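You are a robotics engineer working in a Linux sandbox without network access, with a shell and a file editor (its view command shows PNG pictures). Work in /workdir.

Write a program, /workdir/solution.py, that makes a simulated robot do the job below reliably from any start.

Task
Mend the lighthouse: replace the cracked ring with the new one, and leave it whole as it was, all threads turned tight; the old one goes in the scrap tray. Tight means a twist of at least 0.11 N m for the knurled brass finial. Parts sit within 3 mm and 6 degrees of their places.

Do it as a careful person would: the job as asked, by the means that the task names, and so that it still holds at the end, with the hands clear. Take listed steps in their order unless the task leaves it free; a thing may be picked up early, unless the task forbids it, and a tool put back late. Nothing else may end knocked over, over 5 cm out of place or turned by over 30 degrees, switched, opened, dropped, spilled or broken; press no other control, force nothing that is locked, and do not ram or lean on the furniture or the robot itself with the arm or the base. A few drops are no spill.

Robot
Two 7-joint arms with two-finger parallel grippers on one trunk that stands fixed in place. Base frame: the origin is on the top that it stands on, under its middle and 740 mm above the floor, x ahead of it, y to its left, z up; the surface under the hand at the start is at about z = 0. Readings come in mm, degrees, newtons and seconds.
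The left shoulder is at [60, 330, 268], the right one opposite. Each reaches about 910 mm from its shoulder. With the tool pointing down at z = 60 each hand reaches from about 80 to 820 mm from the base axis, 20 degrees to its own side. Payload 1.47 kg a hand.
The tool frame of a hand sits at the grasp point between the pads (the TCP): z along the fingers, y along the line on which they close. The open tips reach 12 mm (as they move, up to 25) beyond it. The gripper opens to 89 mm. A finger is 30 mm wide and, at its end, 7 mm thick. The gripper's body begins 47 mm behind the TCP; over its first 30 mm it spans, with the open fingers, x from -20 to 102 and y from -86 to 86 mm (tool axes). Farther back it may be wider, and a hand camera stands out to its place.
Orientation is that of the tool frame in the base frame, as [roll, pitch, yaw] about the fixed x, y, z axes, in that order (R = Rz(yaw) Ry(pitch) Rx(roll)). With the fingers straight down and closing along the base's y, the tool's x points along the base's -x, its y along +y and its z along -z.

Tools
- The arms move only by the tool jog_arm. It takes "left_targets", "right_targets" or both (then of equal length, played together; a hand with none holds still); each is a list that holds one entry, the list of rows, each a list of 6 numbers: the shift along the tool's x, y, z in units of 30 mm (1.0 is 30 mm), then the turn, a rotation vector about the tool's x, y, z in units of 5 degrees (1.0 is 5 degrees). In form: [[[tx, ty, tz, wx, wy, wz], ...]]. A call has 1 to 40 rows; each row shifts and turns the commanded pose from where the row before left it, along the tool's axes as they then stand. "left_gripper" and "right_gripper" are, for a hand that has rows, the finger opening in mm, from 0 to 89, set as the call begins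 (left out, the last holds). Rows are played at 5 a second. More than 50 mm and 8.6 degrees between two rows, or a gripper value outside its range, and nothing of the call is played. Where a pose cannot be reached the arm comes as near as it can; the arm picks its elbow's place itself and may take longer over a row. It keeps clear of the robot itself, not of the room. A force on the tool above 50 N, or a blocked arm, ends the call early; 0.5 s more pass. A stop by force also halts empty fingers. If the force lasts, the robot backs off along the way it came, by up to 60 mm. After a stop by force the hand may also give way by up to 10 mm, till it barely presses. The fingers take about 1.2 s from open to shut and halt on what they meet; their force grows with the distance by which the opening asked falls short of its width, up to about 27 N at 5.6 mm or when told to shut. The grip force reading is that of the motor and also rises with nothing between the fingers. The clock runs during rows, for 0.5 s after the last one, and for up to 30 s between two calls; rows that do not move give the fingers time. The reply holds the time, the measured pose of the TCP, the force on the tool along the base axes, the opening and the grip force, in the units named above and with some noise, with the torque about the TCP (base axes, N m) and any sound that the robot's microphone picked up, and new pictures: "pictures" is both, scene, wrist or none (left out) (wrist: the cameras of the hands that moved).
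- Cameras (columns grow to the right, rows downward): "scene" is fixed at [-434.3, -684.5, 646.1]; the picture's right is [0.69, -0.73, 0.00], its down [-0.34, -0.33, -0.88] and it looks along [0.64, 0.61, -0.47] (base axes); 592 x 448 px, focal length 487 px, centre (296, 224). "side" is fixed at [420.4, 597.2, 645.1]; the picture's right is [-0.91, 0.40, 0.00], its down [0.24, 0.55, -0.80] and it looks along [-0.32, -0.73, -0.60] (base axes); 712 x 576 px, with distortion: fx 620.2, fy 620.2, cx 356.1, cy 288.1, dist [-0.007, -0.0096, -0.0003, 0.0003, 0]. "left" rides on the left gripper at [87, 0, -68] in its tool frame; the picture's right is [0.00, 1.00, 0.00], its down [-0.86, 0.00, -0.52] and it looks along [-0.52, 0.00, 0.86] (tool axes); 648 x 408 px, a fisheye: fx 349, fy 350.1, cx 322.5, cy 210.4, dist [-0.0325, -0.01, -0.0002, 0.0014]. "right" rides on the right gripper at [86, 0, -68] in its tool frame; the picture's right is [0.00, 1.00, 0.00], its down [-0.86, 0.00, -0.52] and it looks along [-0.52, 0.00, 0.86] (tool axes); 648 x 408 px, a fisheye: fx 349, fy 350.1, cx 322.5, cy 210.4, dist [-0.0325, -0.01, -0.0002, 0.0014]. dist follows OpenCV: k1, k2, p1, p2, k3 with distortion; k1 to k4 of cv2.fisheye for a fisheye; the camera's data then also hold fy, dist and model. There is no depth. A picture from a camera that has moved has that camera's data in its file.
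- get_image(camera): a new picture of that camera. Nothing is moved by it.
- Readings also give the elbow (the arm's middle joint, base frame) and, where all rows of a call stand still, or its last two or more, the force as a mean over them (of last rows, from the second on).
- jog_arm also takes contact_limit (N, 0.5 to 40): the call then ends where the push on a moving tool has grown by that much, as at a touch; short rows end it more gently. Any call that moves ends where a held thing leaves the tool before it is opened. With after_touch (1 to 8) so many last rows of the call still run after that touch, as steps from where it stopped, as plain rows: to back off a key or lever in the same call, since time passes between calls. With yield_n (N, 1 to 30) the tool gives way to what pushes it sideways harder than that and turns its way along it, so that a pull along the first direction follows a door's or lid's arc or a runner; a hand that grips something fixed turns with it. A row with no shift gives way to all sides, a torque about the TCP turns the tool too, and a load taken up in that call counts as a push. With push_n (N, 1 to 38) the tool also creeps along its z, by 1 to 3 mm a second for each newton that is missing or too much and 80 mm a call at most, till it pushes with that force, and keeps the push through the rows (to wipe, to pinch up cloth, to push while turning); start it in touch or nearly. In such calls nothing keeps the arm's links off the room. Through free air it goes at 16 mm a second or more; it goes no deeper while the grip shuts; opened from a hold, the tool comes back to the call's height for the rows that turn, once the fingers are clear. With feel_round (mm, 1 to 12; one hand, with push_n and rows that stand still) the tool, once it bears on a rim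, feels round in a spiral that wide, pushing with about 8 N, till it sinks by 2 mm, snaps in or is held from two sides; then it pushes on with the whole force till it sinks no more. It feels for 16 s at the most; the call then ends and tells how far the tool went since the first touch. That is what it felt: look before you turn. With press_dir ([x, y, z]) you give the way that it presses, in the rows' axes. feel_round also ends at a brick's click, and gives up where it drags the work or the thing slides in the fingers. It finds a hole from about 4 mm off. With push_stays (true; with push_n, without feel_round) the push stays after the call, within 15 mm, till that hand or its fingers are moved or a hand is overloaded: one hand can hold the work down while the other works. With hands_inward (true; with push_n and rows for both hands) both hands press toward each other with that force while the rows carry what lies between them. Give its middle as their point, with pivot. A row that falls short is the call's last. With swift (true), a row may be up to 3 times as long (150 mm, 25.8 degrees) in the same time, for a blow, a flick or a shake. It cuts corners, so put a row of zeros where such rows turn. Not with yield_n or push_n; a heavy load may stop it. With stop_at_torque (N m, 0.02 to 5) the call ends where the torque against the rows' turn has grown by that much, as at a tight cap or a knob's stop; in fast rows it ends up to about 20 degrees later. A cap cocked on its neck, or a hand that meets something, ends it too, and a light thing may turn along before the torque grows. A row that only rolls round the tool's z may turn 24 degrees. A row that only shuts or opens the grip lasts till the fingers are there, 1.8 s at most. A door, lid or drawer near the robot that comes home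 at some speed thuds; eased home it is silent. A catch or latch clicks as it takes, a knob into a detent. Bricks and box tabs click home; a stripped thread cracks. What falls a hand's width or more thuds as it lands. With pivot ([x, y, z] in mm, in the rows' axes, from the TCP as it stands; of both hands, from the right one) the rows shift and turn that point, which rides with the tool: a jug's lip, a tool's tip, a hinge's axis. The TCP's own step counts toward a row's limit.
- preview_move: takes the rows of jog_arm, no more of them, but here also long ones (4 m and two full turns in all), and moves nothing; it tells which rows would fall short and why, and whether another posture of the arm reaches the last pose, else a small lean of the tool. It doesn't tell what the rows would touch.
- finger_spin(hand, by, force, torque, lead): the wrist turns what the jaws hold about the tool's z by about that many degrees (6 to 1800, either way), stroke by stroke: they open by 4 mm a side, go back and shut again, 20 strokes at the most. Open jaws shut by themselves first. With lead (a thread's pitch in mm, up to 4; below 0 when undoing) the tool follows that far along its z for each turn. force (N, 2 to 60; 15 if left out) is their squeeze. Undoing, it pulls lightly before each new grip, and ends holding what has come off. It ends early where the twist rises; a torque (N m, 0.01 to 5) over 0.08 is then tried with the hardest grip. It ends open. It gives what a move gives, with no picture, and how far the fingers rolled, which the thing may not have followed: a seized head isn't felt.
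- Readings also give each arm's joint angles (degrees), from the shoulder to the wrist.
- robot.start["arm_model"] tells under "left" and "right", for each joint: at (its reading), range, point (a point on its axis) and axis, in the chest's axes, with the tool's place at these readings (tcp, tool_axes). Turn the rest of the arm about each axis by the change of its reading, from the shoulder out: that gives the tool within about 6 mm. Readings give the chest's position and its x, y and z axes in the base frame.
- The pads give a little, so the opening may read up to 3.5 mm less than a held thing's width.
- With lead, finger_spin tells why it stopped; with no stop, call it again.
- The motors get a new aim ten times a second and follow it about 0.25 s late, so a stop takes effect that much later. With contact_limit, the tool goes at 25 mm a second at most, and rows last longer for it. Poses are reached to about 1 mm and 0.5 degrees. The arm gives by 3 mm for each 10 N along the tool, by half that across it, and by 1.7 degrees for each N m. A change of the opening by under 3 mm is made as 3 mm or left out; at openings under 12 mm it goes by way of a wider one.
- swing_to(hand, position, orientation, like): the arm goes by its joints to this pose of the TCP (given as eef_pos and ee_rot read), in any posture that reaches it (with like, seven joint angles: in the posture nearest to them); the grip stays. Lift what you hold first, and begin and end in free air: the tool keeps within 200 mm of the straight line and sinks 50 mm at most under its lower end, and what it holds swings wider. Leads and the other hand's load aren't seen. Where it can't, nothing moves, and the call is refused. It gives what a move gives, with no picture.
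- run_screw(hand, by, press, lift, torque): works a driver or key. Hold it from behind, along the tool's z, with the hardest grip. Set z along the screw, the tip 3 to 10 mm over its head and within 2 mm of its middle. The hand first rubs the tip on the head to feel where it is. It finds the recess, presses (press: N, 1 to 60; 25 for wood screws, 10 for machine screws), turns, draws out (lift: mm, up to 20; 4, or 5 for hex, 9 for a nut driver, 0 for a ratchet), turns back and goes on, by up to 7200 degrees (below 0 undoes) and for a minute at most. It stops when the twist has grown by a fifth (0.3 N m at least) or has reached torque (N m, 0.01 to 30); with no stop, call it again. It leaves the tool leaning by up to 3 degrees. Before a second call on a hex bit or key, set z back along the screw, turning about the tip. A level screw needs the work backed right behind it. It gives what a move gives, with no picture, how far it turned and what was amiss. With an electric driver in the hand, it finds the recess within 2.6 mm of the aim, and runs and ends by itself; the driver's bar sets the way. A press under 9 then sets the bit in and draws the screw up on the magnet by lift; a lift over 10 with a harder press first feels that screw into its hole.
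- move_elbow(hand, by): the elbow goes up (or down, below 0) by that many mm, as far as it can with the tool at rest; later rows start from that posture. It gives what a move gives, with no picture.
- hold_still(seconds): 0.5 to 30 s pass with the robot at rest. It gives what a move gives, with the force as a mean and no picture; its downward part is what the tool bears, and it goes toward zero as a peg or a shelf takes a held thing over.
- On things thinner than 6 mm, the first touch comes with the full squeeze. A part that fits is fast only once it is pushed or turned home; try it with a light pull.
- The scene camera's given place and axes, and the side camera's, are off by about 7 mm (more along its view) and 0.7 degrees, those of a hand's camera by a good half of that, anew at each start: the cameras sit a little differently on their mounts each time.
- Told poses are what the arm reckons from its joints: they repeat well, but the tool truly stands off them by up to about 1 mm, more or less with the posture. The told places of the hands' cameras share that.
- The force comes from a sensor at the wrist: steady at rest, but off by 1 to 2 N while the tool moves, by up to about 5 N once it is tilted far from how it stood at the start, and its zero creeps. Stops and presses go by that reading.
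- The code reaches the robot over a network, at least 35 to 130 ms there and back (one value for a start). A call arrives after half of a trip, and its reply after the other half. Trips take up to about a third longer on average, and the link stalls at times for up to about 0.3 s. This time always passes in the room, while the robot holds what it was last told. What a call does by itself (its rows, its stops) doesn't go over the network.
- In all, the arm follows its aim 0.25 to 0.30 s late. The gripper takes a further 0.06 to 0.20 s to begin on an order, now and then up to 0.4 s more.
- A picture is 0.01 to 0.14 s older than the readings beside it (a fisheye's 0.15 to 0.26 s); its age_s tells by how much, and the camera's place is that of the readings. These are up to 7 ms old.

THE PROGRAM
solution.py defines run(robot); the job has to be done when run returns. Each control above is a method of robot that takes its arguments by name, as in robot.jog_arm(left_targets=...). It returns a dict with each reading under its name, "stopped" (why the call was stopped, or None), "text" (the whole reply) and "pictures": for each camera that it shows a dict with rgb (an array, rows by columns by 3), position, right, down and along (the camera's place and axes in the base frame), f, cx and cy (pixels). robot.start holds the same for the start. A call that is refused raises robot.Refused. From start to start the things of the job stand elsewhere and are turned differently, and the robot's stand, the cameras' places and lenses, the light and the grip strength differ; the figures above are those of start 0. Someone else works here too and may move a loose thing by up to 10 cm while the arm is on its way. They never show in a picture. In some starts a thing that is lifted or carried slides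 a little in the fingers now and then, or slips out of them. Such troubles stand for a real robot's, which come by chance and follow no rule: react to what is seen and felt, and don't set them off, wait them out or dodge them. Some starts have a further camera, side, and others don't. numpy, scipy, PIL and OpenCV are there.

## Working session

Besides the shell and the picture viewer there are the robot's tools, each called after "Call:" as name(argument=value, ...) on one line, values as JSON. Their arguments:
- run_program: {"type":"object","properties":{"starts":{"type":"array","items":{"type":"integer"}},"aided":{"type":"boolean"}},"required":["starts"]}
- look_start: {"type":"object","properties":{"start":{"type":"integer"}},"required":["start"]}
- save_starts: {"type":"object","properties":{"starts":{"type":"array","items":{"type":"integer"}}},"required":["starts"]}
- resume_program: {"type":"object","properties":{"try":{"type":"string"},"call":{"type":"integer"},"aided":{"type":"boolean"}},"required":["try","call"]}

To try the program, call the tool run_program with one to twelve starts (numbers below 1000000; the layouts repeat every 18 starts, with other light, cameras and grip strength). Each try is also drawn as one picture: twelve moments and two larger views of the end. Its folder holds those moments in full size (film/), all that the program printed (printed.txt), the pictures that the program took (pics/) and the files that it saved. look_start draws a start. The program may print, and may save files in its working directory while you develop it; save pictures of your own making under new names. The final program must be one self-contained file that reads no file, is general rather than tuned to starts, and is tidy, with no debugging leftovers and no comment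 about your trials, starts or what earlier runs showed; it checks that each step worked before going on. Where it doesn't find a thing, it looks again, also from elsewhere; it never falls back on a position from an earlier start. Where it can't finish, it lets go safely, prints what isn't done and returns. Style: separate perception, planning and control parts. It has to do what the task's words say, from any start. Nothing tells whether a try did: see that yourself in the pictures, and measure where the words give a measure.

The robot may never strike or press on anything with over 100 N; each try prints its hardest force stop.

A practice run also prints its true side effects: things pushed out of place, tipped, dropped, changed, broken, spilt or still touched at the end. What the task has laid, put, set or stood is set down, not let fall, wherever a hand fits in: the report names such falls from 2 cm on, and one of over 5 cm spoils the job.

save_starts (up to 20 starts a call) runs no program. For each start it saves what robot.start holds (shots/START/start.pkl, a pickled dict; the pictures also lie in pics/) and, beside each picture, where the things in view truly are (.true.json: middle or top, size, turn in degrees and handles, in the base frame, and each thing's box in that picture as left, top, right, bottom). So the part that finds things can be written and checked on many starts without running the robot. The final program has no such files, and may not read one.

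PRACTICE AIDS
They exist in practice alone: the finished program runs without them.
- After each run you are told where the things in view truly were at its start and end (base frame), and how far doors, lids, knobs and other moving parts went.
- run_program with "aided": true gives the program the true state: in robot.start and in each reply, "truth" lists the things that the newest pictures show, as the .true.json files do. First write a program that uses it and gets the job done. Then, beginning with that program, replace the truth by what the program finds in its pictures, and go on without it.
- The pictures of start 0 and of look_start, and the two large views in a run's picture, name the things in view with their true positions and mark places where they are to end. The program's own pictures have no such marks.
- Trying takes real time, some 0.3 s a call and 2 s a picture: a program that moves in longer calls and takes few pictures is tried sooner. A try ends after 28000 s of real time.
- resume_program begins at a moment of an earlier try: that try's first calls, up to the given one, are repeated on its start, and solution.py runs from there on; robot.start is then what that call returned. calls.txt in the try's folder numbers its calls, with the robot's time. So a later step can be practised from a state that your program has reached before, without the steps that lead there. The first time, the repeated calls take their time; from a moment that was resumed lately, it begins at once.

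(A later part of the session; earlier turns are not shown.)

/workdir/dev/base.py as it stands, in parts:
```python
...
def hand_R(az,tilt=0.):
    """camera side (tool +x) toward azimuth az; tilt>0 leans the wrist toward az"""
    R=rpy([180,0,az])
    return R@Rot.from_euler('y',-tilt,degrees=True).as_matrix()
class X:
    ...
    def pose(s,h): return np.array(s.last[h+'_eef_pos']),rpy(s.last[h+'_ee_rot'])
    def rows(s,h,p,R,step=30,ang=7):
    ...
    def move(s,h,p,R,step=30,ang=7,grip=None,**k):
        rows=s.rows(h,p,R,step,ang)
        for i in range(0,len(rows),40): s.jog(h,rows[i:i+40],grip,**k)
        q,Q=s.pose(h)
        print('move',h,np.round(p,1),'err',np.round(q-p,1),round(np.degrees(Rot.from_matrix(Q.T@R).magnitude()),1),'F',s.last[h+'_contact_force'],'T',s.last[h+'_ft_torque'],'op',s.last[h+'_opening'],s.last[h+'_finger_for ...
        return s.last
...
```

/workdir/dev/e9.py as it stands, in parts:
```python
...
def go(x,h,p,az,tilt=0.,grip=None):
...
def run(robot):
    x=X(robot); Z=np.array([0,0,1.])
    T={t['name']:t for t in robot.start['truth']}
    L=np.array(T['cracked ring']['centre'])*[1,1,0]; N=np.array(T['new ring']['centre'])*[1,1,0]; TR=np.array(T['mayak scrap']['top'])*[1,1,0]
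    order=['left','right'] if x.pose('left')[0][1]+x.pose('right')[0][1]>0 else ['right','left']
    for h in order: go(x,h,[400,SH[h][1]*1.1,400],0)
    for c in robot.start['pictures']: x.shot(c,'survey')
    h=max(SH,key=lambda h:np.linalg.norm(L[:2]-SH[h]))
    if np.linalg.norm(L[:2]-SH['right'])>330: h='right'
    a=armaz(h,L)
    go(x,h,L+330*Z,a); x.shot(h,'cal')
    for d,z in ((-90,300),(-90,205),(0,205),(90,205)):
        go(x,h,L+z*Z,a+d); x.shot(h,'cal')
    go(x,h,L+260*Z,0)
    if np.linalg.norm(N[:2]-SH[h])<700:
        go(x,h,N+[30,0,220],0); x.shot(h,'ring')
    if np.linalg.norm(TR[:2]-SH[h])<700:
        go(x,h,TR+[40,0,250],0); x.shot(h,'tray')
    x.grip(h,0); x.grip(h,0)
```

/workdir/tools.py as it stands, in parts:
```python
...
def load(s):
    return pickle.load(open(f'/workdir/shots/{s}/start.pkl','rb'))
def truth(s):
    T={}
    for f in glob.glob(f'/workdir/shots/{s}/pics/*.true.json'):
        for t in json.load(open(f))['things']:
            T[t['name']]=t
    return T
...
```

View /workdir/v/a.png

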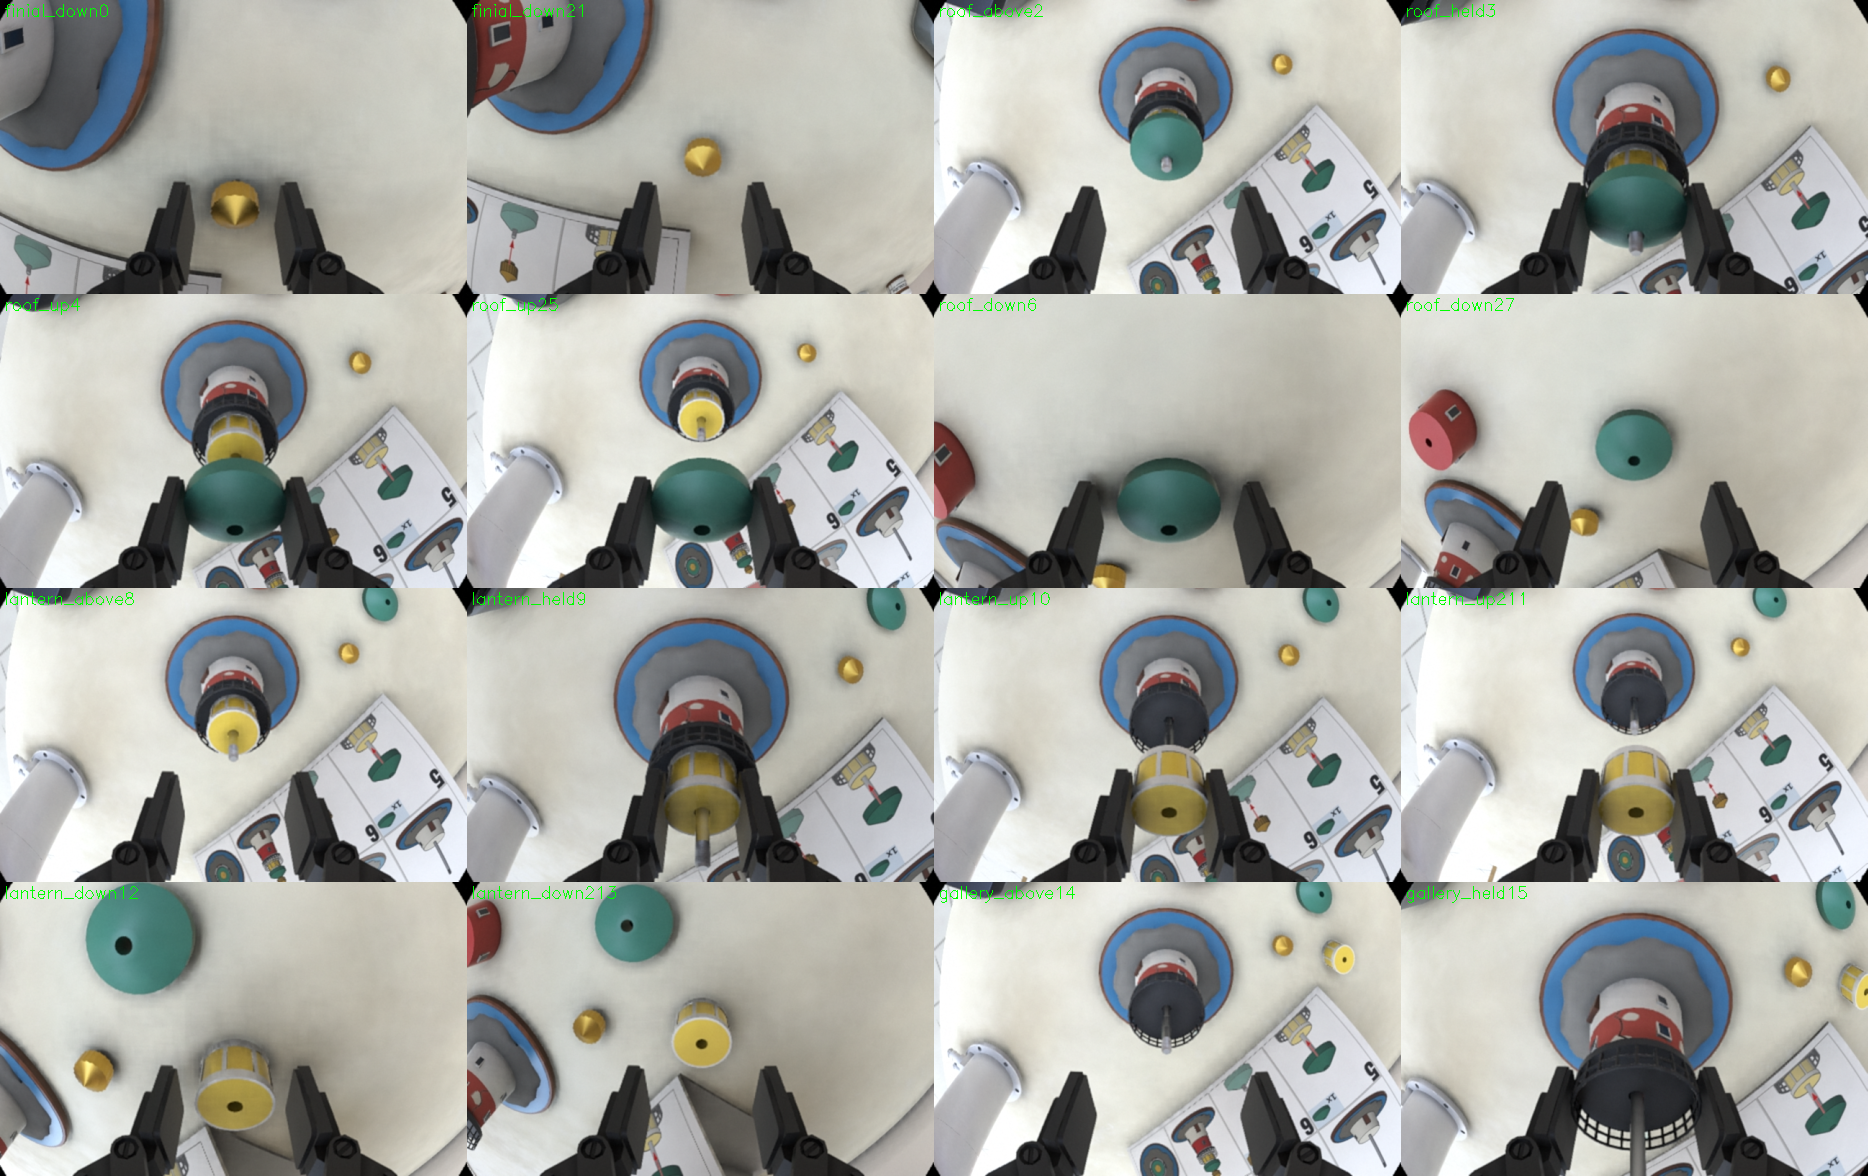

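View /workdir/v/b.png

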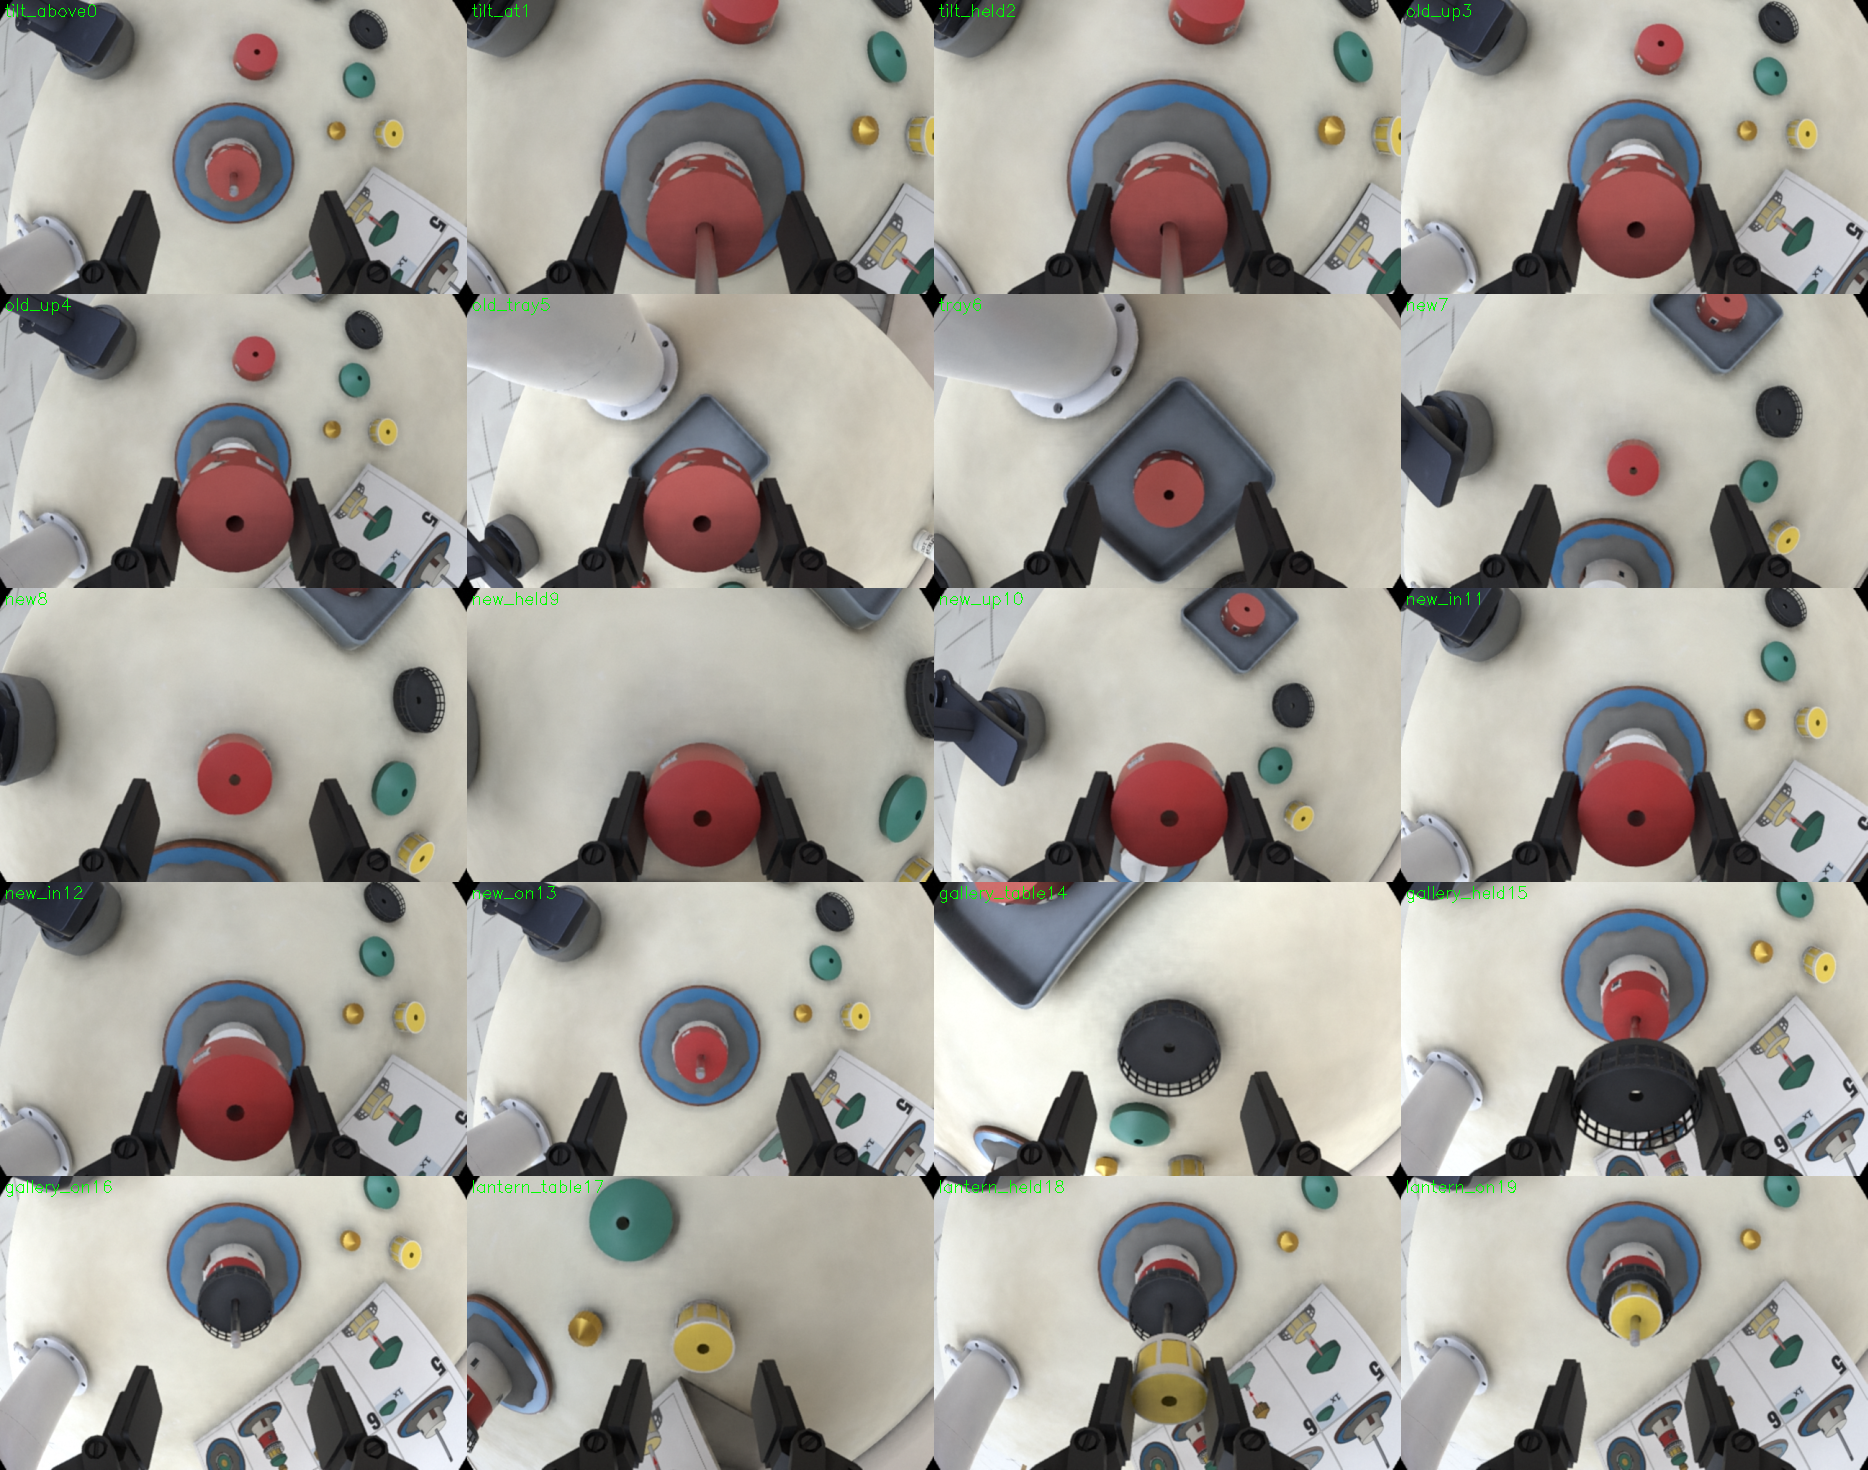

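```bash
cd /workdir && for i in 3 7 8; do echo "== e$i"; cat dev/e$i.py | cut -c1-220; done; echo; head -c 5000 runs/008_start3/printed.txt | cut -c1-200
```

```text
== e3
def run(robot):
    x=X(robot); h='right'
    L=np.array([240.,-50,0])
    z=164.
    p,R=x.pose('left'); x.move('left',[380,520,380],R)
    x.move(h,L+[0,0,300],hand_R(100),grip=40)
    x.move(h,L+[0,0,220],hand_R(0))
    x.move(h,L+[0,0,164],hand_R(0),step=15)
    for i in range(16):
        x.grip(h,0)
        x.jog(h,[[0,0,-20/360/30,0,0,-4]]*9); brief(x.last)
        x.jog(h,[[0,0,-0.5/30,0,0,0]]*3+[[0]*6]*2); brief(x.last); 
        tr(x,'finial','rock','roof')
        if x.last[h+'_contact_force'][2]>-1.5:
            x.jog(h,[[0,0,-0.5/30,0,0,0]]*6+[[0]*6]*2,contact_limit=6); brief(x.last); tr(x,'finial','rock','roof')
            if not x.last['stopped']: break
        z+=0.5
        x.move(h,L+[0,0,z],hand_R(180))
        x.grip(h,36)
        x.jog(h,[[0,0,0,0,0,4]]*9)
    x.shot(h,'off')
    x.move(h,L+[0,0,200],hand_R(180),step=10); x.shot(h,'up'); tr(x,'finial','rock','roof')
== e7
def run(robot):
    x=X(robot); h='right'
    L=np.array([240.,-50.3,0]); Z=np.array([0,0,1.])
    def st(tag):
        r=x.last; print(tag,r[h+'_eef_pos'],r[h+'_ee_rot'][2],r[h+'_contact_force'],r[h+'_ft_torque'][2],r[h+'_opening'],r['t'],(r['stopped'] or '')[:100],[l for l in r['text'].split('\n') if 'sound' in l or 'hear' in l]
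    x.jog(h,[[0,0,1/30,0,0,0]]+[[0]*6]*2); st('press')
    x.jog(h,[[0,0,0,0,0,-2]]*6); st('back'); tr(x,'finial','rock','roof')
    for i in range(16):
        x.jog(h,[[0,0,10/360/30,0,0,2]]*18,stop_at_torque=0.05); st('turn'); tr(x,'finial','rock','roof')
        if x.last['stopped']: break
        x.grip(h,36)
        z=x.pose(h)[0][2]
        x.jog(h,[[0,0,0,0,0,-4]]*9); x.move(h,L+Z*z,hand_R(180))
        x.grip(h,0)
    x.jog(h,[[0]*6]*3); st('rest')
    if x.last['right_joint angles'][6]>0:
        x.grip(h,36); z=x.pose(h)[0][2]; x.move(h,L+Z*z,hand_R(120)); x.move(h,L+Z*z,hand_R(180)); x.grip(h,0)
    for i in range(30):
        x.jog(h,[[0,0,0,0,0,0.3]]*2+[[0]*6]*3); st('tight'); 
        if i%3==0: tr(x,'finial','rock','roof','lantern','gallery','new')
== e8
def run(robot):
    x=X(robot); h='right'
    L=np.array([240.,-50.2,0]); Z=np.array([0,0,1.])
    def st(tag):
        r=x.last; T={t['name']:t for t in robot.get_image(camera='scene')['truth']}
        print(tag,r[h+'_eef_pos'],r[h+'_ee_rot'][2],r[h+'_contact_force'],r[h+'_ft_torque'][2],r[h+'_opening'],r[h+'_finger_force'],r['t'],(r['stopped'] or '')[:60],'YAW',[T[n]['yaw'] for n in T if 'finial' in n or 'roof
    for z in (166,163,160.5):
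        x.grip(h,36); x.move(h,L+Z*z,hand_R(90)); x.move(h,L+Z*z,hand_R(180))
        for i in range(2): x.last=robot.hold_still(seconds=2); st('zero')
        x.grip(h,0); x.grip(h,0)
        for i in range(6):
            x.jog(h,[[0,0,0,0,0,0.5]]*4); st('turn')
        x.last=robot.hold_still(seconds=2); st('hold')
        x.jog(h,[[0,0,0,0,0,4]]*3); st('fast')
        x.jog(h,[[0,0,0,0,0,-4]]*2); st('undo')
    x.grip(h,36); x.move(h,L+Z*163,hand_R(120))
    x.last=robot.finger_spin(hand=h,by=180,lead=1.0,torque=0.15,force=60); brief(x.last); st('spin')
    x.last=robot.finger_spin(hand=h,by=180,lead=1.0,torque=0.15,force=60); brief(x.last); st('spin')

press [240.0, -50.3, 171.5] 119.9 [-0.2, -0.2, 0.1] -0.01 22.9 432.6  []
back [240.5, -50.1, 171.0] 179.9 [-0.2, 0.6, 0.2] -0.14 22.9 434.4  []
   truth ('finial', [240.0, -50.0, 154.0], 92.0, 0) ('rock', [240.0, -50.0, 73.0], -90.0, 0) ('roof', [240.0, -50.0, 127.0], -90.0, 0)
turn [239.3, -50.1, 170.3] 0.0 [-3.2, 0.6, 0.7] 0.01 22.9 440.3  []
   truth ('finial', [240.0, -50.0, 153.0], -87.0, 0) ('rock', [240.0, -50.0, 73.0], -90.0, 0) ('roof', [240.0, -50.0, 127.0], -90.0, 0)
grip 36 35.9 0.1 [-0.2, -0.2, 0.2] [0.03, -0.03, -0.01] [240.4, -50.1, 170.2]
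move right [240.  -50.3 170.2] err [-0.2  0.5  0.2] 0.1 F [-0.1, 0.2, 0.1] T [-0.03, -0.02, 0.0] op 35.9 0.0 J7 -120.3 
grip 0 22.9 21.6 [0.1, -0.6, 0.3] [-0.01, 0.01, -0.01] [239.8, -49.9, 170.4]
turn [239.8, -50.2, 169.7] -0.1 [0.5, 1.3, -1.6] -0.02 22.9 453.7  []
   truth ('finial', [240.0, -50.0, 153.0], 93.0, 0) ('rock', [240.0, -50.0, 73.0], -90.0, 0) ('roof', [240.0, -50.0, 127.0], -90.0, 0)
grip 36 35.9 0.0 [0.0, 0.1, 0.0] [-0.01, 0.0, -0.01] [239.7, -50.2, 170.6]
move right [240.  -50.3 170.6] err [ 0.6 -0.1  0. ] 0.6 F [0.0, -0.3, 0.4] T [0.04, -0.01, -0.01] op 35.9 0.1 J7 -119.6 
grip 0 22.9 21.3 [0.0, 1.5, -0.1] [0.05, 0.01, -0.01] [240.6, -50.0, 170.7]
turn [238.9, -50.2, 169.7] -0.3 [-3.0, 1.3, 0.2] 0.01 22.9 467.0  []
   truth ('finial', [240.0, -50.0, 152.0], -87.0, 0) ('rock', [240.0, -50.0, 73.0], -90.0, 0) ('roof', [240.0, -50.0, 127.0], -90.0, 0)
grip 36 35.9 0.0 [-0.1, 0.1, 0.3] [-0.02, -0.02, -0.01] [240.1, -50.3, 170.8]
move right [240.  -50.3 170.8] err [ 0.  -0.2 -0.6] 0.3 F [0.1, 0.0, 0.3] T [0.01, 0.02, -0.01] op 35.9 0.0 J7 -120.3 
grip 0 22.9 22.1 [-0.2, 2.2, 0.2] [0.03, 0.0, -0.01] [239.9, -49.8, 171.2]
turn [240.2, -50.2, 170.7] -0.2 [-0.2, 0.3, 0.2] -0.01 22.9 480.1  []
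   truth ('finial', [240.0, -50.0, 152.0], 93.0, 0) ('rock', [240.0, -50.0, 73.0], -90.0, 0) ('roof', [240.0, -50.0, 127.0], -90.0, 0)
grip 36 35.9 0.0 [-0.2, 0.0, 0.2] [0.0, -0.03, -0.01] [240.2, -50.2, 170.7]
move right [240.  -50.3 170.7] err [0.2 0.1 0.1] 0.4 F [-0.1, 0.0, 0.6] T [0.0, -0.02, -0.01] op 35.9 0.1 J7 -120.3 
grip 0 22.9 21.9 [-0.3, -0.2, 0.3] [0.03, -0.02, -0.01] [240.2, -50.2, 170.8]
turn [240.1, -50.2, 170.2] 0.1 [-0.3, 0.0, 0.4] 0.0 22.9 491.8  []
   truth ('finial', [240.0, -50.0, 151.0], -86.0, 0) ('rock', [240.0, -50.0, 73.0], -90.0, 0) ('roof', [240.0, -50.0, 127.0], -90.0, 0)
grip 36 35.9 0.1 [-0.3, -0.1, 0.3] [0.01, -0.05, -0.01] [240.1, -50.2, 170.2]
move right [240.  -50.3 170.2] err [-0.6 -0.4  0. ] 0.3 F [0.1, -0.1, 0.3] T [0.02, 0.01, -0.01] op 35.9 0.0 J7 -120.2 
grip 0 22.9 22.3 [0.0, 2.4, 0.4] [0.04, 0.02, -0.03] [240.6, -50.2, 170.3]
turn [239.5, -50.2, 169.6] -0.5 [-2.5, 1.5, 0.3] 0.01 22.9 505.3  []
   truth ('finial', [240.0, -50.0, 151.0], 94.0, 0) ('rock', [240.0, -50.0, 73.0], -90.0, 0) ('roof', [240.0, -50.0, 127.0], -90.0, 0)
grip 36 35.9 0.0 [-0.2, -0.3, 0.2] [0.03, -0.03, -0.02] [240.2, -50.4, 170.6]
move right [240.  -50.3 170.6] err [-0.2 -0.2  0.1] 0.4 F [-0.1, -0.2, 0.3] T [0.02, -0.02, -0.01] op 35.9 0.1 J7 -119.7 
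grip 0 22.9 21.9 [-0.2, 1.3, 0.3] [0.06, -0.03, -0.03] [239.8, -50.2, 170.8]
turn [239.7, -50.2, 170.2] -0.4 [-0.4, -0.1, 0.3] 0.01 22.9 518.4  []
   truth ('finial', [240.0, -50.0, 150.0], -85.0, 0) ('rock', [240.0, -50.0, 73.0], -90.0, 0) ('roof', [240.0, -50.0, 127.0], -90.0, 0)
grip 36 35.9 0.1 [-0.3, -0.3, 0.3] [0.03, -0.04, -0.01] [239.7, -50.2, 170.2]
move right [240.  -50.3 170.2] err [-0.6  0.3  0.1] 0.3 F [0.4, -0.2, 0.0] T [0.03, 0.04, 0.0] op 35.9 0.1 J7 -120.3 
grip 0 22.9 21.9 [0.2, 0.7, 0.1] [0.0, 0.0, -0.01] [239.5, -49.9, 170.3]
turn [240.3, -50.3, 169.9] 0.1 [0.1, -0.2, 0.3] -0.01 22.9 532.5  []
   truth ('finial', [240.0, -50.0, 150.0], 95.0, 0) ('rock', [240.0, -50.0, 73.0], -90.0, 0) ('roof', [240.0, -50.0, 127.0], -90.0, 0)
grip 36 35.9 0.1 [-0.2, -0.2, 0.5] [0.02, -0.04, -0.01] [239.7, -50.4, 170.3]
move right [240.  -50.3 170.3] err [-0.3  0.   0. ] 0.2 F [0.1, 0.0, 0.3] T [0.0, 0.0, -0.01] op 35.9 0.1 J7 -119.5 
grip 0 22.9 21.7 [-0.1, 0.8, 0.1] [-0.02, -0.03, 0.01] [239.7, -50.2, 170.2]
turn [240.3, -50.4, 169.7] -0.3 [1.0, 1.2, -2.1] 0.0 22.9 546.5  []
   truth ('finial', [240.0, -50.0, 149.0], -85.0, 0) ('rock', [240.0, -50.0, 73.0], -90.0, 0) ('roof', [240.0, -50.0, 127.0], -90.0, 0)
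grip 36 35.9 0.2 [0.1, -0.1, 0.4] [0.0, 0.0, 0.0] [240.2, -50.2, 170.5]
move right [240.  -50.3 170.5] err [0.2 0.5 0.2] 0.5 F [0.3, -0.5, 0.5] T [0.06, 0.04, -0.01] op 35.9 0.0 J7 -119.7 
grip 0 22.9 21.9 [0.3, -1.8, 0.9] [0.06, 0.0, -0.02] [240.2, -49.9, 170.7]
turn [239.5, -50.2, 170.1] -0.2 [0.2, 0.3, 0.4] -0.02 22.9 558.2  []
   truth ('finial', [240.0, -50.0, 149.0], 96.0, 0) ('rock', [240.0, -50.0, 73.0], -90.0, 0) ('roof', [240.0, -50.0, 127.0], -90.0, 0)
grip 36 35.9 0.0 [0.0, -0.2, 0.4] [0.01, 0.01, -0.01] [239.5, -50.2, 170.1]
move right [240.  -50.3 170.1] err [-0.3  0.3 -0.2] 0.1 F [0.6, -0.4, 0.0] T [0.04, 0.08, 0.0] op 35.9 0.1 J7 -120.5 
grip 0 22.9 22.0 [0.0, -0.4, 0.2] [0.0
```

```bash
cd /workdir && python3 -c "
from tools import *
import numpy as np
np.set_printoptions(precision=1,suppress=True)
for s in range(18):
    T=truth(s); st=load(s)
    f=lambda n:(np.round(T[n].get('centre',T[n].get('top'))[:2]).astype(int).tolist(),round(T[n].get('yaw',0))) if n in T else None
    if s==0: print(list(T))
    print(s,'LH',f('cracked ring'),'new',f('new ring'),'tray',f('mayak scrap'),'leaf',[f(n) for n in T if 'leaf' in n or 'sheet' in n or 'card' in n],'L',np.round(st['left_eef_pos']).astype(int),round(st['left_ee_rot'][2]),'R',np.round(st['right_eef_pos']).astype(int),round(st['right_ee_rot'][2]), 'side' in st['pictures'])
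print(json.dumps(load(0)['arm_model']['left'])[:1500])
print(T)
"
```

```text
['new ring', 'railed gallery', 'lighthouse lantern', 'lighthouse roof', 'knurled brass finial', 'cracked ring', 'mayak scrap', 'leaflet', 'lighthouse rock']
0 LH ([140, -150], -90) new ([93, -13], -164) tray ([106, 160], -55) leaf [([464, -373], -101)] L [316 -55 382] 180 R [ 358 -407  317] -180 True
1 LH ([190, -100], -90) new ([136, -13], -21) tray ([98, 125], 166) leaf [([508, -251], -99)] L [497  -6 338] -180 R [ 408 -416  376] -180 True
2 LH ([219, 134], 45) new ([103, 112], 68) tray ([107, -166], 65) leaf [([378, 495], 50)] L [462 466 344] -180 R [463  19 340] 180 True
3 LH ([240, -50], -90) new ([198, 76], -116) tray ([194, 274], -105) leaf [([468, -180], -99)] L [359 155 328] 180 R [ 354 -167  343] 180 True
4 LH ([240, -50], -90) new ([293, 54], -179) tray ([154, 159], -113) leaf [([508, -346], -77)] L [366 139 328] -180 R [ 352 -172  360] -180 True
5 LH ([190, -100], -90) new ([246, 26], 131) tray ([206, 245], -118) leaf [([467, -394], -90)] L [383  83 393] 180 R [ 354 -299  320] 180 True
6 LH ([240, 250], -90) new ([270, 378], 126) tray ([210, 540], -85) leaf [([467, -3], -78)] L [386 472 326] -180 R [318  42 415] 180 True
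7 LH ([140, -50], -90) new ([232, 6], -165) tray ([101, 191], -96) leaf [([461, -195], -94)] L [365 140 409] 180 R [ 350 -175  326] 180 True
8 LH ([240, 150], -90) new ([184, 237], -43) tray ([175, 476], -85) leaf [([534, -88], -98)] L [371 428 381] -180 R [463   7 333] 180 True
9 LH ([190, -100], -90) new ([124, 21], 125) tray ([250, 236], -119) leaf [([456, -409], -104)] L [390  34 324] 180 R [ 393 -245  315] 180 True
10 LH ([290, 276], 45) new ([244, 142], 5) tray ([70, 156], 27) leaf [([381, 675], 60)] L [356 390 361] -180 R [390  42 354] 180 True
11 LH ([240, -50], -90) new ([267, 54], 136) tray ([134, 123], -108) leaf [([471, -277], -99)] L [375 114 415] -180 R [ 350 -177  344] 180 True
12 LH ([190, -100], -90) new ([142, 13], -152) tray ([288, 227], -96) leaf [([513, -259], -79)] L [388  52 328] 180 R [ 339 -197  371] -180 True
13 LH ([190, -50], -90) new ([106, 68], -168) tray ([266, 168], -59) leaf [([491, -230], -108)] L [353 171 398] -180 R [ 354 -168  410] -180 True
14 LH ([190, -100], -90) new ([126, 61], -158) tray ([317, 170], -53) leaf [([490, -311], -108)] L [388  48 321] -180 R [ 348 -305  370] 180 True
15 LH ([190, -100], -90) new ([140, 67], -4) tray ([309, 123], -57) leaf [([524, -293], -94)] L [462  31 386] -180 R [ 350 -303  386] -180 True
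16 LH ([240, -50], -90) new ([285, 103], -78) tray ([142, 134], -81) leaf [([528, -284], -95)] L [354 168 323] -180 R [ 357 -160  387] -180 True
17 LH ([240, -50], -90) new ([244, 77], -56) tray ([220, 241], -97) leaf [([462, -241], -100)] L [366 142 351] -180 R [ 370 -127  335] 180 True
{"at": [51.06, -2.3, 5.22, 94.21, 0.16, 88.1, -123.94], "range": [[-175.0, 175.0], [-116.0, 118.0], [-175.0, 175.0], [-3.0, 181.0], [-175.0, 175.0], [-95.0, 178.0], [-175.0, 175.0]], "point": [[60.0, 330.0, 0.0], [60.0, 330.0, 0.0], [52.6, 339.1, 292.8], [81.7, 295.5, 294.9], [273.1, 8.5, 360.8], [273.1, 8.5, 360.8], [315.3, -54.6, 263.8]], "axis": [[0.0, 0.0, -1.0], [0.7778, 0.6286, 0.0], [0.0252, -0.0311, -0.9992], [0.8317, 0.5553, 0.0036], [-0.5551, 0.8311, 0.0337], [0.8316, 0.5554, 0.0009], [-0.0005, -0.0009, 1.0]], "slides": [false, false, false, false, false, false, false], "tcp": [315.4, -54.5, 114.0], "tool_axes": [[-1.0, 0.0035, -0.0005], [0.0035, 1.0, 0.0009], [0.0005, 0.0009, -1.0]]}
{'new ring': {'name': 'new ring', 'centre': [244.0, 77.0, 15.0], 'size': [55.0, 55.0, 30.0], 'yaw': -56.0, 'tilt': 0, 'foot_top_z': [0.0, 30.0], 'box': [239, -28, 293, 20]}, 'railed gallery': {'name': 'railed gallery', 'centre': [240.0, -50.0, 92.0], 'size': [58.0, 58.0, 20.0], 'yaw': -90.0, 'tilt': 0, 'foot_top_z': [82.0, 102.0], 'box': [105, -31, 169, 40]}, 'lighthouse lantern': {'name': 'lighthouse lantern', 'centre': [240.0, -50.0, 103.0], 'size': [35.0, 35.0, 28.0], 'yaw': -90.0, 'tilt': 0, 'foot_top_z': [89.0, 117.0], 'box': [126, -15, 154, 24]}, 'lighthouse roof': {'name': 'lighthouse roof', 'centre': [240.0, -50.0, 127.0], 'size': [48.0, 48.0, 20.0], 'yaw': -90.0, 'tilt': 0, 'foot_top_z': [117.0, 137.0], 'box': [87, -27, 150, 39]}, 'knurled brass finial': {'name': 'knurled brass finial', 'centre':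 [240.0, -50.0, 148.0], 'size': [23.0, 23.0, 22.0], 'yaw': -90.0, 'tilt': 0, 'foot_top_z': [137.0, 159.0], 'box': [85, -11, 121, 27]}, 'cracked ring': {'name': 'cracked ring', 'centre': [240.0, -50.0, 67.0], 'size': [55.0, 55.0, 30.0], 'yaw': -90.0, 'tilt': 0, 'foot_top_z': [52.0, 82.0], 'box': [139, -23, 178, 31]}, 'mayak scrap': {'name': 'mayak scrap', 'top': [220.0, 241.0, 4.0], 'size': [124.0, 104.0], 'yaw': -97.0}, 'leaflet': {'name': 'leaflet', 'centre': [462.0, -241.0, 133.0], 'size': [420.0, 193.0, 265.0], 'yaw': -100.0, 'tilt': 0, 'foot_top_z': [0.0, 265.0], 'box': [-46, 72, 212, 381]}, 'lighthouse rock': {'name': 'lighthouse rock', 'centre': [240.0, -50.0, 73.0], 'size': [148.0, 148.0, 146.0], 'yaw': -90.0, 'tilt': 0, 'foot_top_z': [0.0, 146.0], 'box': [103, -61, 236, 74]}, 'scrap tray': {'name': 'scrap tray', 'centre': [220.0, 241.0, 13.0], 'size': [130.0, 110.0, 25.0], 'yaw': -97.0, 'tilt': 0, 'foot_top_z': [0.0, 25.0], 'box': [346, -76, 492, 39]}}
```

```bash
cd /workdir && cat > dev/e10.py <<'EOF'
SH={'left':np.array([60,330.]),'right':np.array([60,-330.])}
def wrap(a): return (a+180)%360-180
def azof(R): return np.degrees(np.arctan2(R[0,1],-R[1,1]))
def armaz(h,p): return np.degrees(np.arctan2(p[1]-SH[h][1],p[0]-SH[h][0]))
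def chain(x,h,wps):
    pc,Rc=x.pose(h); rel=wrap(azof(Rc)-armaz(h,pc)); a0=armaz(h,pc)+rel; t0=0; rows=[]
    for p,az,tilt in wps:
        p=np.array(p,float); a1=armaz(h,p)+wrap(az-armaz(h,p)); p0=pc
        n=int(max(1,np.ceil(abs(a1-a0)/60)))
        for i in range(1,n+1):
            s=i/n; pn=p0+(p-p0)*s; Rn=hand_R(a0+(a1-a0)*s,t0+(tilt-t0)*s)
            rows.append((Rc.T@(pn-pc)/30).tolist()+(Rot.from_matrix(Rc.T@Rn).as_rotvec(degrees=True)/5).tolist()); pc,Rc=pn,Rn
        a0,t0=a1,tilt
    return rows
def run(robot):
    x=X(robot); Z=np.array([0,0,1.])
    T={t['name']:t for t in robot.start['truth']}
    L=np.array(T['cracked ring']['centre'])*[1,1,0]; N=np.array(T['new ring']['centre'])*[1,1,0]; TR=np.array(T['mayak scrap']['top'])*[1,1,0]
    order=['left','right'] if x.pose('left')[0][1]+x.pose('right')[0][1]>0 else ['right','left']
    for h in order: x.move(h,[400,SH[h][1]*1.1,400],hand_R(0))
    log=open('prev.txt','w')
    for h in SH:
      for name,P,z,tilt in (('finial',L,163,0),('gallery',L,104,0),('old',L,78,-27),('new',N,28,-27),('tray',TR,32,-27)):
        out=''
        for rel in range(-165,180,15):
            az=armaz(h,P)+rel
            t=time.time()
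            r=robot.preview_move(**{h+'_targets':[chain(x,h,[(P+280*Z,az,tilt),(P+z*Z,az,tilt)])]})
            ok='every row is in reach' in r['text']
            out+='+' if ok else '.'
            print(h,name,rel,round(az),r.get('t'),round(time.time()-t,2),r['text'].replace('\n',' | '),file=log)
        print(h,name,round(armaz(h,P)),round(np.linalg.norm(P[:2]-SH[h])),out)
    print(x.last['t'],robot.hold_still(seconds=0.5)['t'],list(r))
EOF
cat dev/base.py dev/e10.py > solution.py
```

```text
(no output)
```

Call:
run_program(starts=[0,7], aided=true)

```text
start 0: the program ran to its end; ended at 24 s after 233 calls; force stops 0; side effects: none; picture: runs/011_start0/film.png
truly, at the start (base frame, mm): new ring middle [93.0, -13.0, 15.0], turned -164.0 degrees; railed gallery middle [140.0, -150.0, 92.0], turned -90.0 degrees; lighthouse lantern middle [140.0, -150.0, 103.0], turned -90.0 degrees; lighthouse roof middle [140.0, -150.0, 127.0], turned -90.0 degrees; knurled brass finial middle [140.0, -150.0, 148.0], turned -90.0 degrees; cracked ring middle [140.0, -150.0, 67.0], turned -90.0 degrees; mayak scrap top [106.0, 160.0, 4.0], turned -55.0 degrees; leaflet middle [464.0, -373.0, 133.0], turned -101.0 degrees; lighthouse rock middle [140.0, -150.0, 73.0], turned -90.0 degrees
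truly, at the end (base frame, mm): new ring middle [93.0, -13.0, 15.0], turned -164.0 degrees; railed gallery middle [140.0, -150.0, 92.0], turned -90.0 degrees; lighthouse lantern middle [140.0, -150.0, 103.0], turned -90.0 degrees; lighthouse roof middle [140.0, -150.0, 127.0], turned -90.0 degrees; knurled brass finial middle [140.0, -150.0, 148.0], turned -90.0 degrees; cracked ring middle [140.0, -150.0, 67.0], turned -90.0 degrees; mayak scrap top [106.0, 160.0, 4.0], turned -55.0 degrees; leaflet middle [464.0, -373.0, 133.0], turned -101.0 degrees; glue bottle middle [545.0, 250.0, 60.0], turned -90.0 degrees; paint pot middle [535.0, 350.0, 26.0], turned -60.0 degrees
move right [ 400. -363.  400.] err [0.1 0.  1.3] 0.2 F [0.3, 0.0, -0.1] T [0.0, 0.04, 0.0] op 88.8 0.1 J7 -6.6 
move left [400. 363. 400.] err [ -36.7 -179.9   -7.2] 77.6 F [-0.1, -0.4, -0.1] T [0.06, -0.02, -0.01] op 88.8 0.0 J7 -175.3 
left finial -81 487 .......................
left gallery -81 487 .......................
left old -81 487 .......................
left new -85 345 .......................
left tray -75 176 ..................+++++
right finial 66 197 +++++++++++++++++++++++
right gallery 66 197 +++++++++++++++++++++++
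right old 66 197 ++++++++........+++++++
right new 84 319 ...............+++++...
right tray 85 492 ...++++++++++++++++++..
10.3 23.8 ['stopped', 'text', 'right hand would fall short', 'truth', 'pictures']

start 7: the program ran to its end; ended at 24 s after 233 calls; force stops 0; side effects: none; picture: runs/011_start7/film.png
truly, at the start (base frame, mm): new ring middle [232.0, 6.0, 15.0], turned -165.0 degrees; railed gallery middle [140.0, -50.0, 92.0], turned -90.0 degrees; lighthouse lantern middle [140.0, -50.0, 103.0], turned -90.0 degrees; lighthouse roof middle [140.0, -50.0, 127.0], turned -90.0 degrees; knurled brass finial middle [140.0, -50.0, 148.0], turned -90.0 degrees; cracked ring middle [140.0, -50.0, 67.0], turned -90.0 degrees; mayak scrap top [101.0, 191.0, 4.0], turned -96.0 degrees; leaflet middle [461.0, -195.0, 133.0], turned -94.0 degrees; lighthouse rock middle [140.0, -50.0, 73.0], turned -90.0 degrees
truly, at the end (base frame, mm): new ring middle [232.0, 6.0, 15.0], turned -165.0 degrees; railed gallery middle [140.0, -50.0, 92.0], turned -90.0 degrees; lighthouse lantern middle [140.0, -50.0, 103.0], turned -90.0 degrees; lighthouse roof middle [140.0, -50.0, 127.0], turned -90.0 degrees; knurled brass finial middle [140.0, -50.0, 148.0], turned -90.0 degrees; cracked ring middle [140.0, -50.0, 67.0], turned -90.0 degrees; mayak scrap top [101.0, 191.0, 4.0], turned -96.0 degrees; leaflet middle [461.0, -195.0, 133.0], turned -94.0 degrees; glue bottle middle [545.0, 350.0, 60.0], turned -90.0 degrees
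move right [ 400. -363.  400.] err [-0.1 -0.6 -1. ] 0.3 F [0.1, 0.1, 0.4] T [-0.01, 0.02, 0.0] op 88.8 0.0 J7 0.4 
move left [400. 363. 400.] err [ -16.9 -109.9    4.6] 89.0 F [0.1, -0.2, -0.2] T [0.03, 0.02, -0.01] op 88.8 0.1 J7 -175.3 
left finial -78 388 .....................++
left gallery -78 388 .....................++
left old -78 388 .......................
left new -62 367 ......................+
left tray -74 145 ..................+++++
right finial 74 291 +++++++++++++++++++++++
right gallery 74 291 +++++++++++++++++++++++
right old 74 291 +++++++++++++++++++++++
right new 63 377 +++++++++++++++++++++++
right tray 86 523 ........++++++++++.....
9.3 23.6 ['stopped', 'text', 'right hand would fall short', 'truth', 'pictures']
```

```bash
cd /workdir && grep -v "every row" runs/011_start0/prev.txt | grep "^right" | cut -c1-520 | awk 'NR%4==1' | head -12; python3 - <<'EOF'
s=open('/workdir/dev/e10.py').read()
s=s.replace("for h in order: x.move(h,[400,SH[h][1]*1.1,400],hand_R(0))","for h in order: go(x,h,[400,SH[h][1]*1.1,400],0)")
e9=open('/workdir/dev/e9.py').read().split('def run')[0]
open('/workdir/dev/e10.py','w').write(e9+s)
EOF
cat dev/base.py dev/e10.py > solution.py
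```

```text
right old -45 21 None 0.37 right hand would fall short: row 2 (row 2: joint 2, 4 at its end (1 is at the shoulder); short by 45.0 mm and 0.0 degrees; another posture of the arm reaches the last pose)
right old 15 81 None 0.33 right hand would fall short: row 3 (row 3: the arm would meet the robot's body; short by 122.0 mm and 0.0 degrees; no clear posture reaches the last pose from here; it does with the tool turned by [2.0, 13.0, 7.0] degrees about the base axes)
right new -165 -81 None 0.41 right hand would fall short: row 3 (row 3: the arm would meet the robot's body; short by 84.0 mm and 0.0 degrees; no clear posture reaches the last pose from here)
right new -105 -21 None 0.4 right hand would fall short: row 2 (row 2: the arm would meet the robot's body; short by 114.0 mm and 0.0 degrees; no clear posture reaches the last pose from here; it does with the tool turned by [-25.0, 10.0, -14.0] degrees about the base axes)
right new -45 39 None 0.45 right hand would fall short: row 2 (row 2: the arm would meet the robot's body; short by 37.0 mm and 0.0 degrees; no clear posture reaches the last pose from here)
right new 15 99 None 0.65 right hand would fall short: row 3 (row 3: the arm would meet the robot's body; short by 39.0 mm and 0.0 degrees; no clear posture reaches the last pose from here)
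right new 150 234 None 0.81 right hand would fall short: row 5 (row 5: the arm would meet the robot's body; short by 35.0 mm and 0.0 degrees; no clear posture reaches the last pose from here)
right tray -135 -50 None 0.45 right hand would fall short: row 2 (row 2: the arm would meet the other arm; short by 107.0 mm and 0.0 degrees; no clear posture reaches the last pose from here; it does with the tool turned by [9.0, -10.0, 7.0] degrees about the base axes)
```

Call:
run_program(starts=[0,6], aided=true)

```text
start 0: the program ran to its end; ended at 24 s after 233 calls; force stops 0; side effects: none; picture: runs/012_start0/film.png
truly, at the start (base frame, mm): new ring middle [93.0, -13.0, 15.0], turned -164.0 degrees; railed gallery middle [140.0, -150.0, 92.0], turned -90.0 degrees; lighthouse lantern middle [140.0, -150.0, 103.0], turned -90.0 degrees; lighthouse roof middle [140.0, -150.0, 127.0], turned -90.0 degrees; knurled brass finial middle [140.0, -150.0, 148.0], turned -90.0 degrees; cracked ring middle [140.0, -150.0, 67.0], turned -90.0 degrees; mayak scrap top [106.0, 160.0, 4.0], turned -55.0 degrees; leaflet middle [464.0, -373.0, 133.0], turned -101.0 degrees; lighthouse rock middle [140.0, -150.0, 73.0], turned -90.0 degrees
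truly, at the end (base frame, mm): new ring middle [93.0, -13.0, 15.0], turned -164.0 degrees; railed gallery middle [140.0, -150.0, 92.0], turned -90.0 degrees; lighthouse lantern middle [140.0, -150.0, 103.0], turned -90.0 degrees; lighthouse roof middle [140.0, -150.0, 127.0], turned -90.0 degrees; knurled brass finial middle [140.0, -150.0, 148.0], turned -90.0 degrees; cracked ring middle [140.0, -150.0, 67.0], turned -90.0 degrees; mayak scrap top [106.0, 160.0, 4.0], turned -55.0 degrees; leaflet middle [464.0, -373.0, 133.0], turned -101.0 degrees; paint pot middle [535.0, 350.0, 26.0], turned -60.0 degrees; glue bottle middle [545.0, 250.0, 60.0], turned -90.0 degrees
right [ 400. -363.  400.] 0 0.0 err [ 0.4 -0.5  0.6] 0.2 J [-8.9, -24.6, 2.3, 112.3, 1.1, 92.1, -6.8] E [-12.9, -316.0, 555.8] None []
left [400. 363. 400.] 0 0.0 err [0.  0.7 1.1] 0.1 J [5.1, -24.8, -7.8, 112.1, -3.2, 92.4, -2.2] E [-15.0, 343.9, 555.9] None []
left finial -81 487 .....+.....+.....++++++
left gallery -81 487 .....+.....+.....++++++
left old -81 487 ...++++++++++..........
left new -85 345 ..+++++................
left tray -75 176 +++++++..........++++++
right finial 66 197 +++++++++++++++++++++++
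right gallery 66 197 +++++++++++++++++++++++
right old 66 197 ++++++++........+++++++
right new 84 319 ...............+++++...
right tray 85 492 ...........+....+......
10.4 23.9 ['stopped', 'text', 'right hand would fall short', 'truth', 'pictures']

start 6: the program ran to its end; ended at 25 s after 233 calls; force stops 0; side effects: none; picture: runs/012_start6/film.png
truly, at the start (base frame, mm): new ring middle [270.0, 378.0, 15.0], turned 126.0 degrees; railed gallery middle [240.0, 250.0, 92.0], turned -90.0 degrees; lighthouse lantern middle [240.0, 250.0, 103.0], turned -90.0 degrees; lighthouse roof middle [240.0, 250.0, 127.0], turned -90.0 degrees; knurled brass finial middle [240.0, 250.0, 148.0], turned -90.0 degrees; cracked ring middle [240.0, 250.0, 67.0], turned -90.0 degrees; mayak scrap top [210.0, 540.0, 4.0], turned -85.0 degrees; leaflet middle [467.0, -3.0, 133.0], turned -78.0 degrees; scrap tray middle [210.0, 540.0, 13.0], turned -85.0 degrees; lighthouse rock middle [240.0, 250.0, 73.0], turned -90.0 degrees; glue bottle middle [645.0, 650.0, 60.0], turned -90.0 degrees
truly, at the end (base frame, mm): new ring middle [270.0, 378.0, 15.0], turned 126.0 degrees; railed gallery middle [240.0, 250.0, 92.0], turned -90.0 degrees; lighthouse lantern middle [240.0, 250.0, 103.0], turned -90.0 degrees; lighthouse roof middle [240.0, 250.0, 127.0], turned -90.0 degrees; knurled brass finial middle [240.0, 250.0, 148.0], turned -90.0 degrees; cracked ring middle [240.0, 250.0, 67.0], turned -90.0 degrees; mayak scrap top [210.0, 540.0, 4.0], turned -85.0 degrees; lighthouse rock middle [240.0, 250.0, 73.0], turned -90.0 degrees
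left [400. 363. 400.] 0 0.0 err [ 0.2  0.6 -0.5] 0.2 J [-19.9, -25.0, 10.5, 112.3, 4.2, 92.3, -10.4] E [-9.1, 294.8, 555.1] None []
right [ 400. -363.  400.] 0 0.0 err [ 0.  -0.3  1.1] 0.4 J [4.0, -24.4, -6.9, 111.8, -2.9, 92.8, -2.2] E [-13.1, -340.8, 556.3] None []
left finial -24 197 +++++++++++++++++++++++
left gallery -24 197 +++++++++++++++++++++++
left old -24 197 +++++++........++++++++
left new 13 215 ++++++++.......++++++++
left tray 54 258 +++++++++.....+++++++++
right finial 73 607 ++++++++++++++++....+++
right gallery 73 607 ++++++++++++++++....+++
right old 73 607 .........+++++++++++...
right new 73 738 .........+++++++.......
right tray 80 883 .......................
10.4 24.5 ['stopped', 'text', 'right hand would fall short', 'truth', 'pictures']
```

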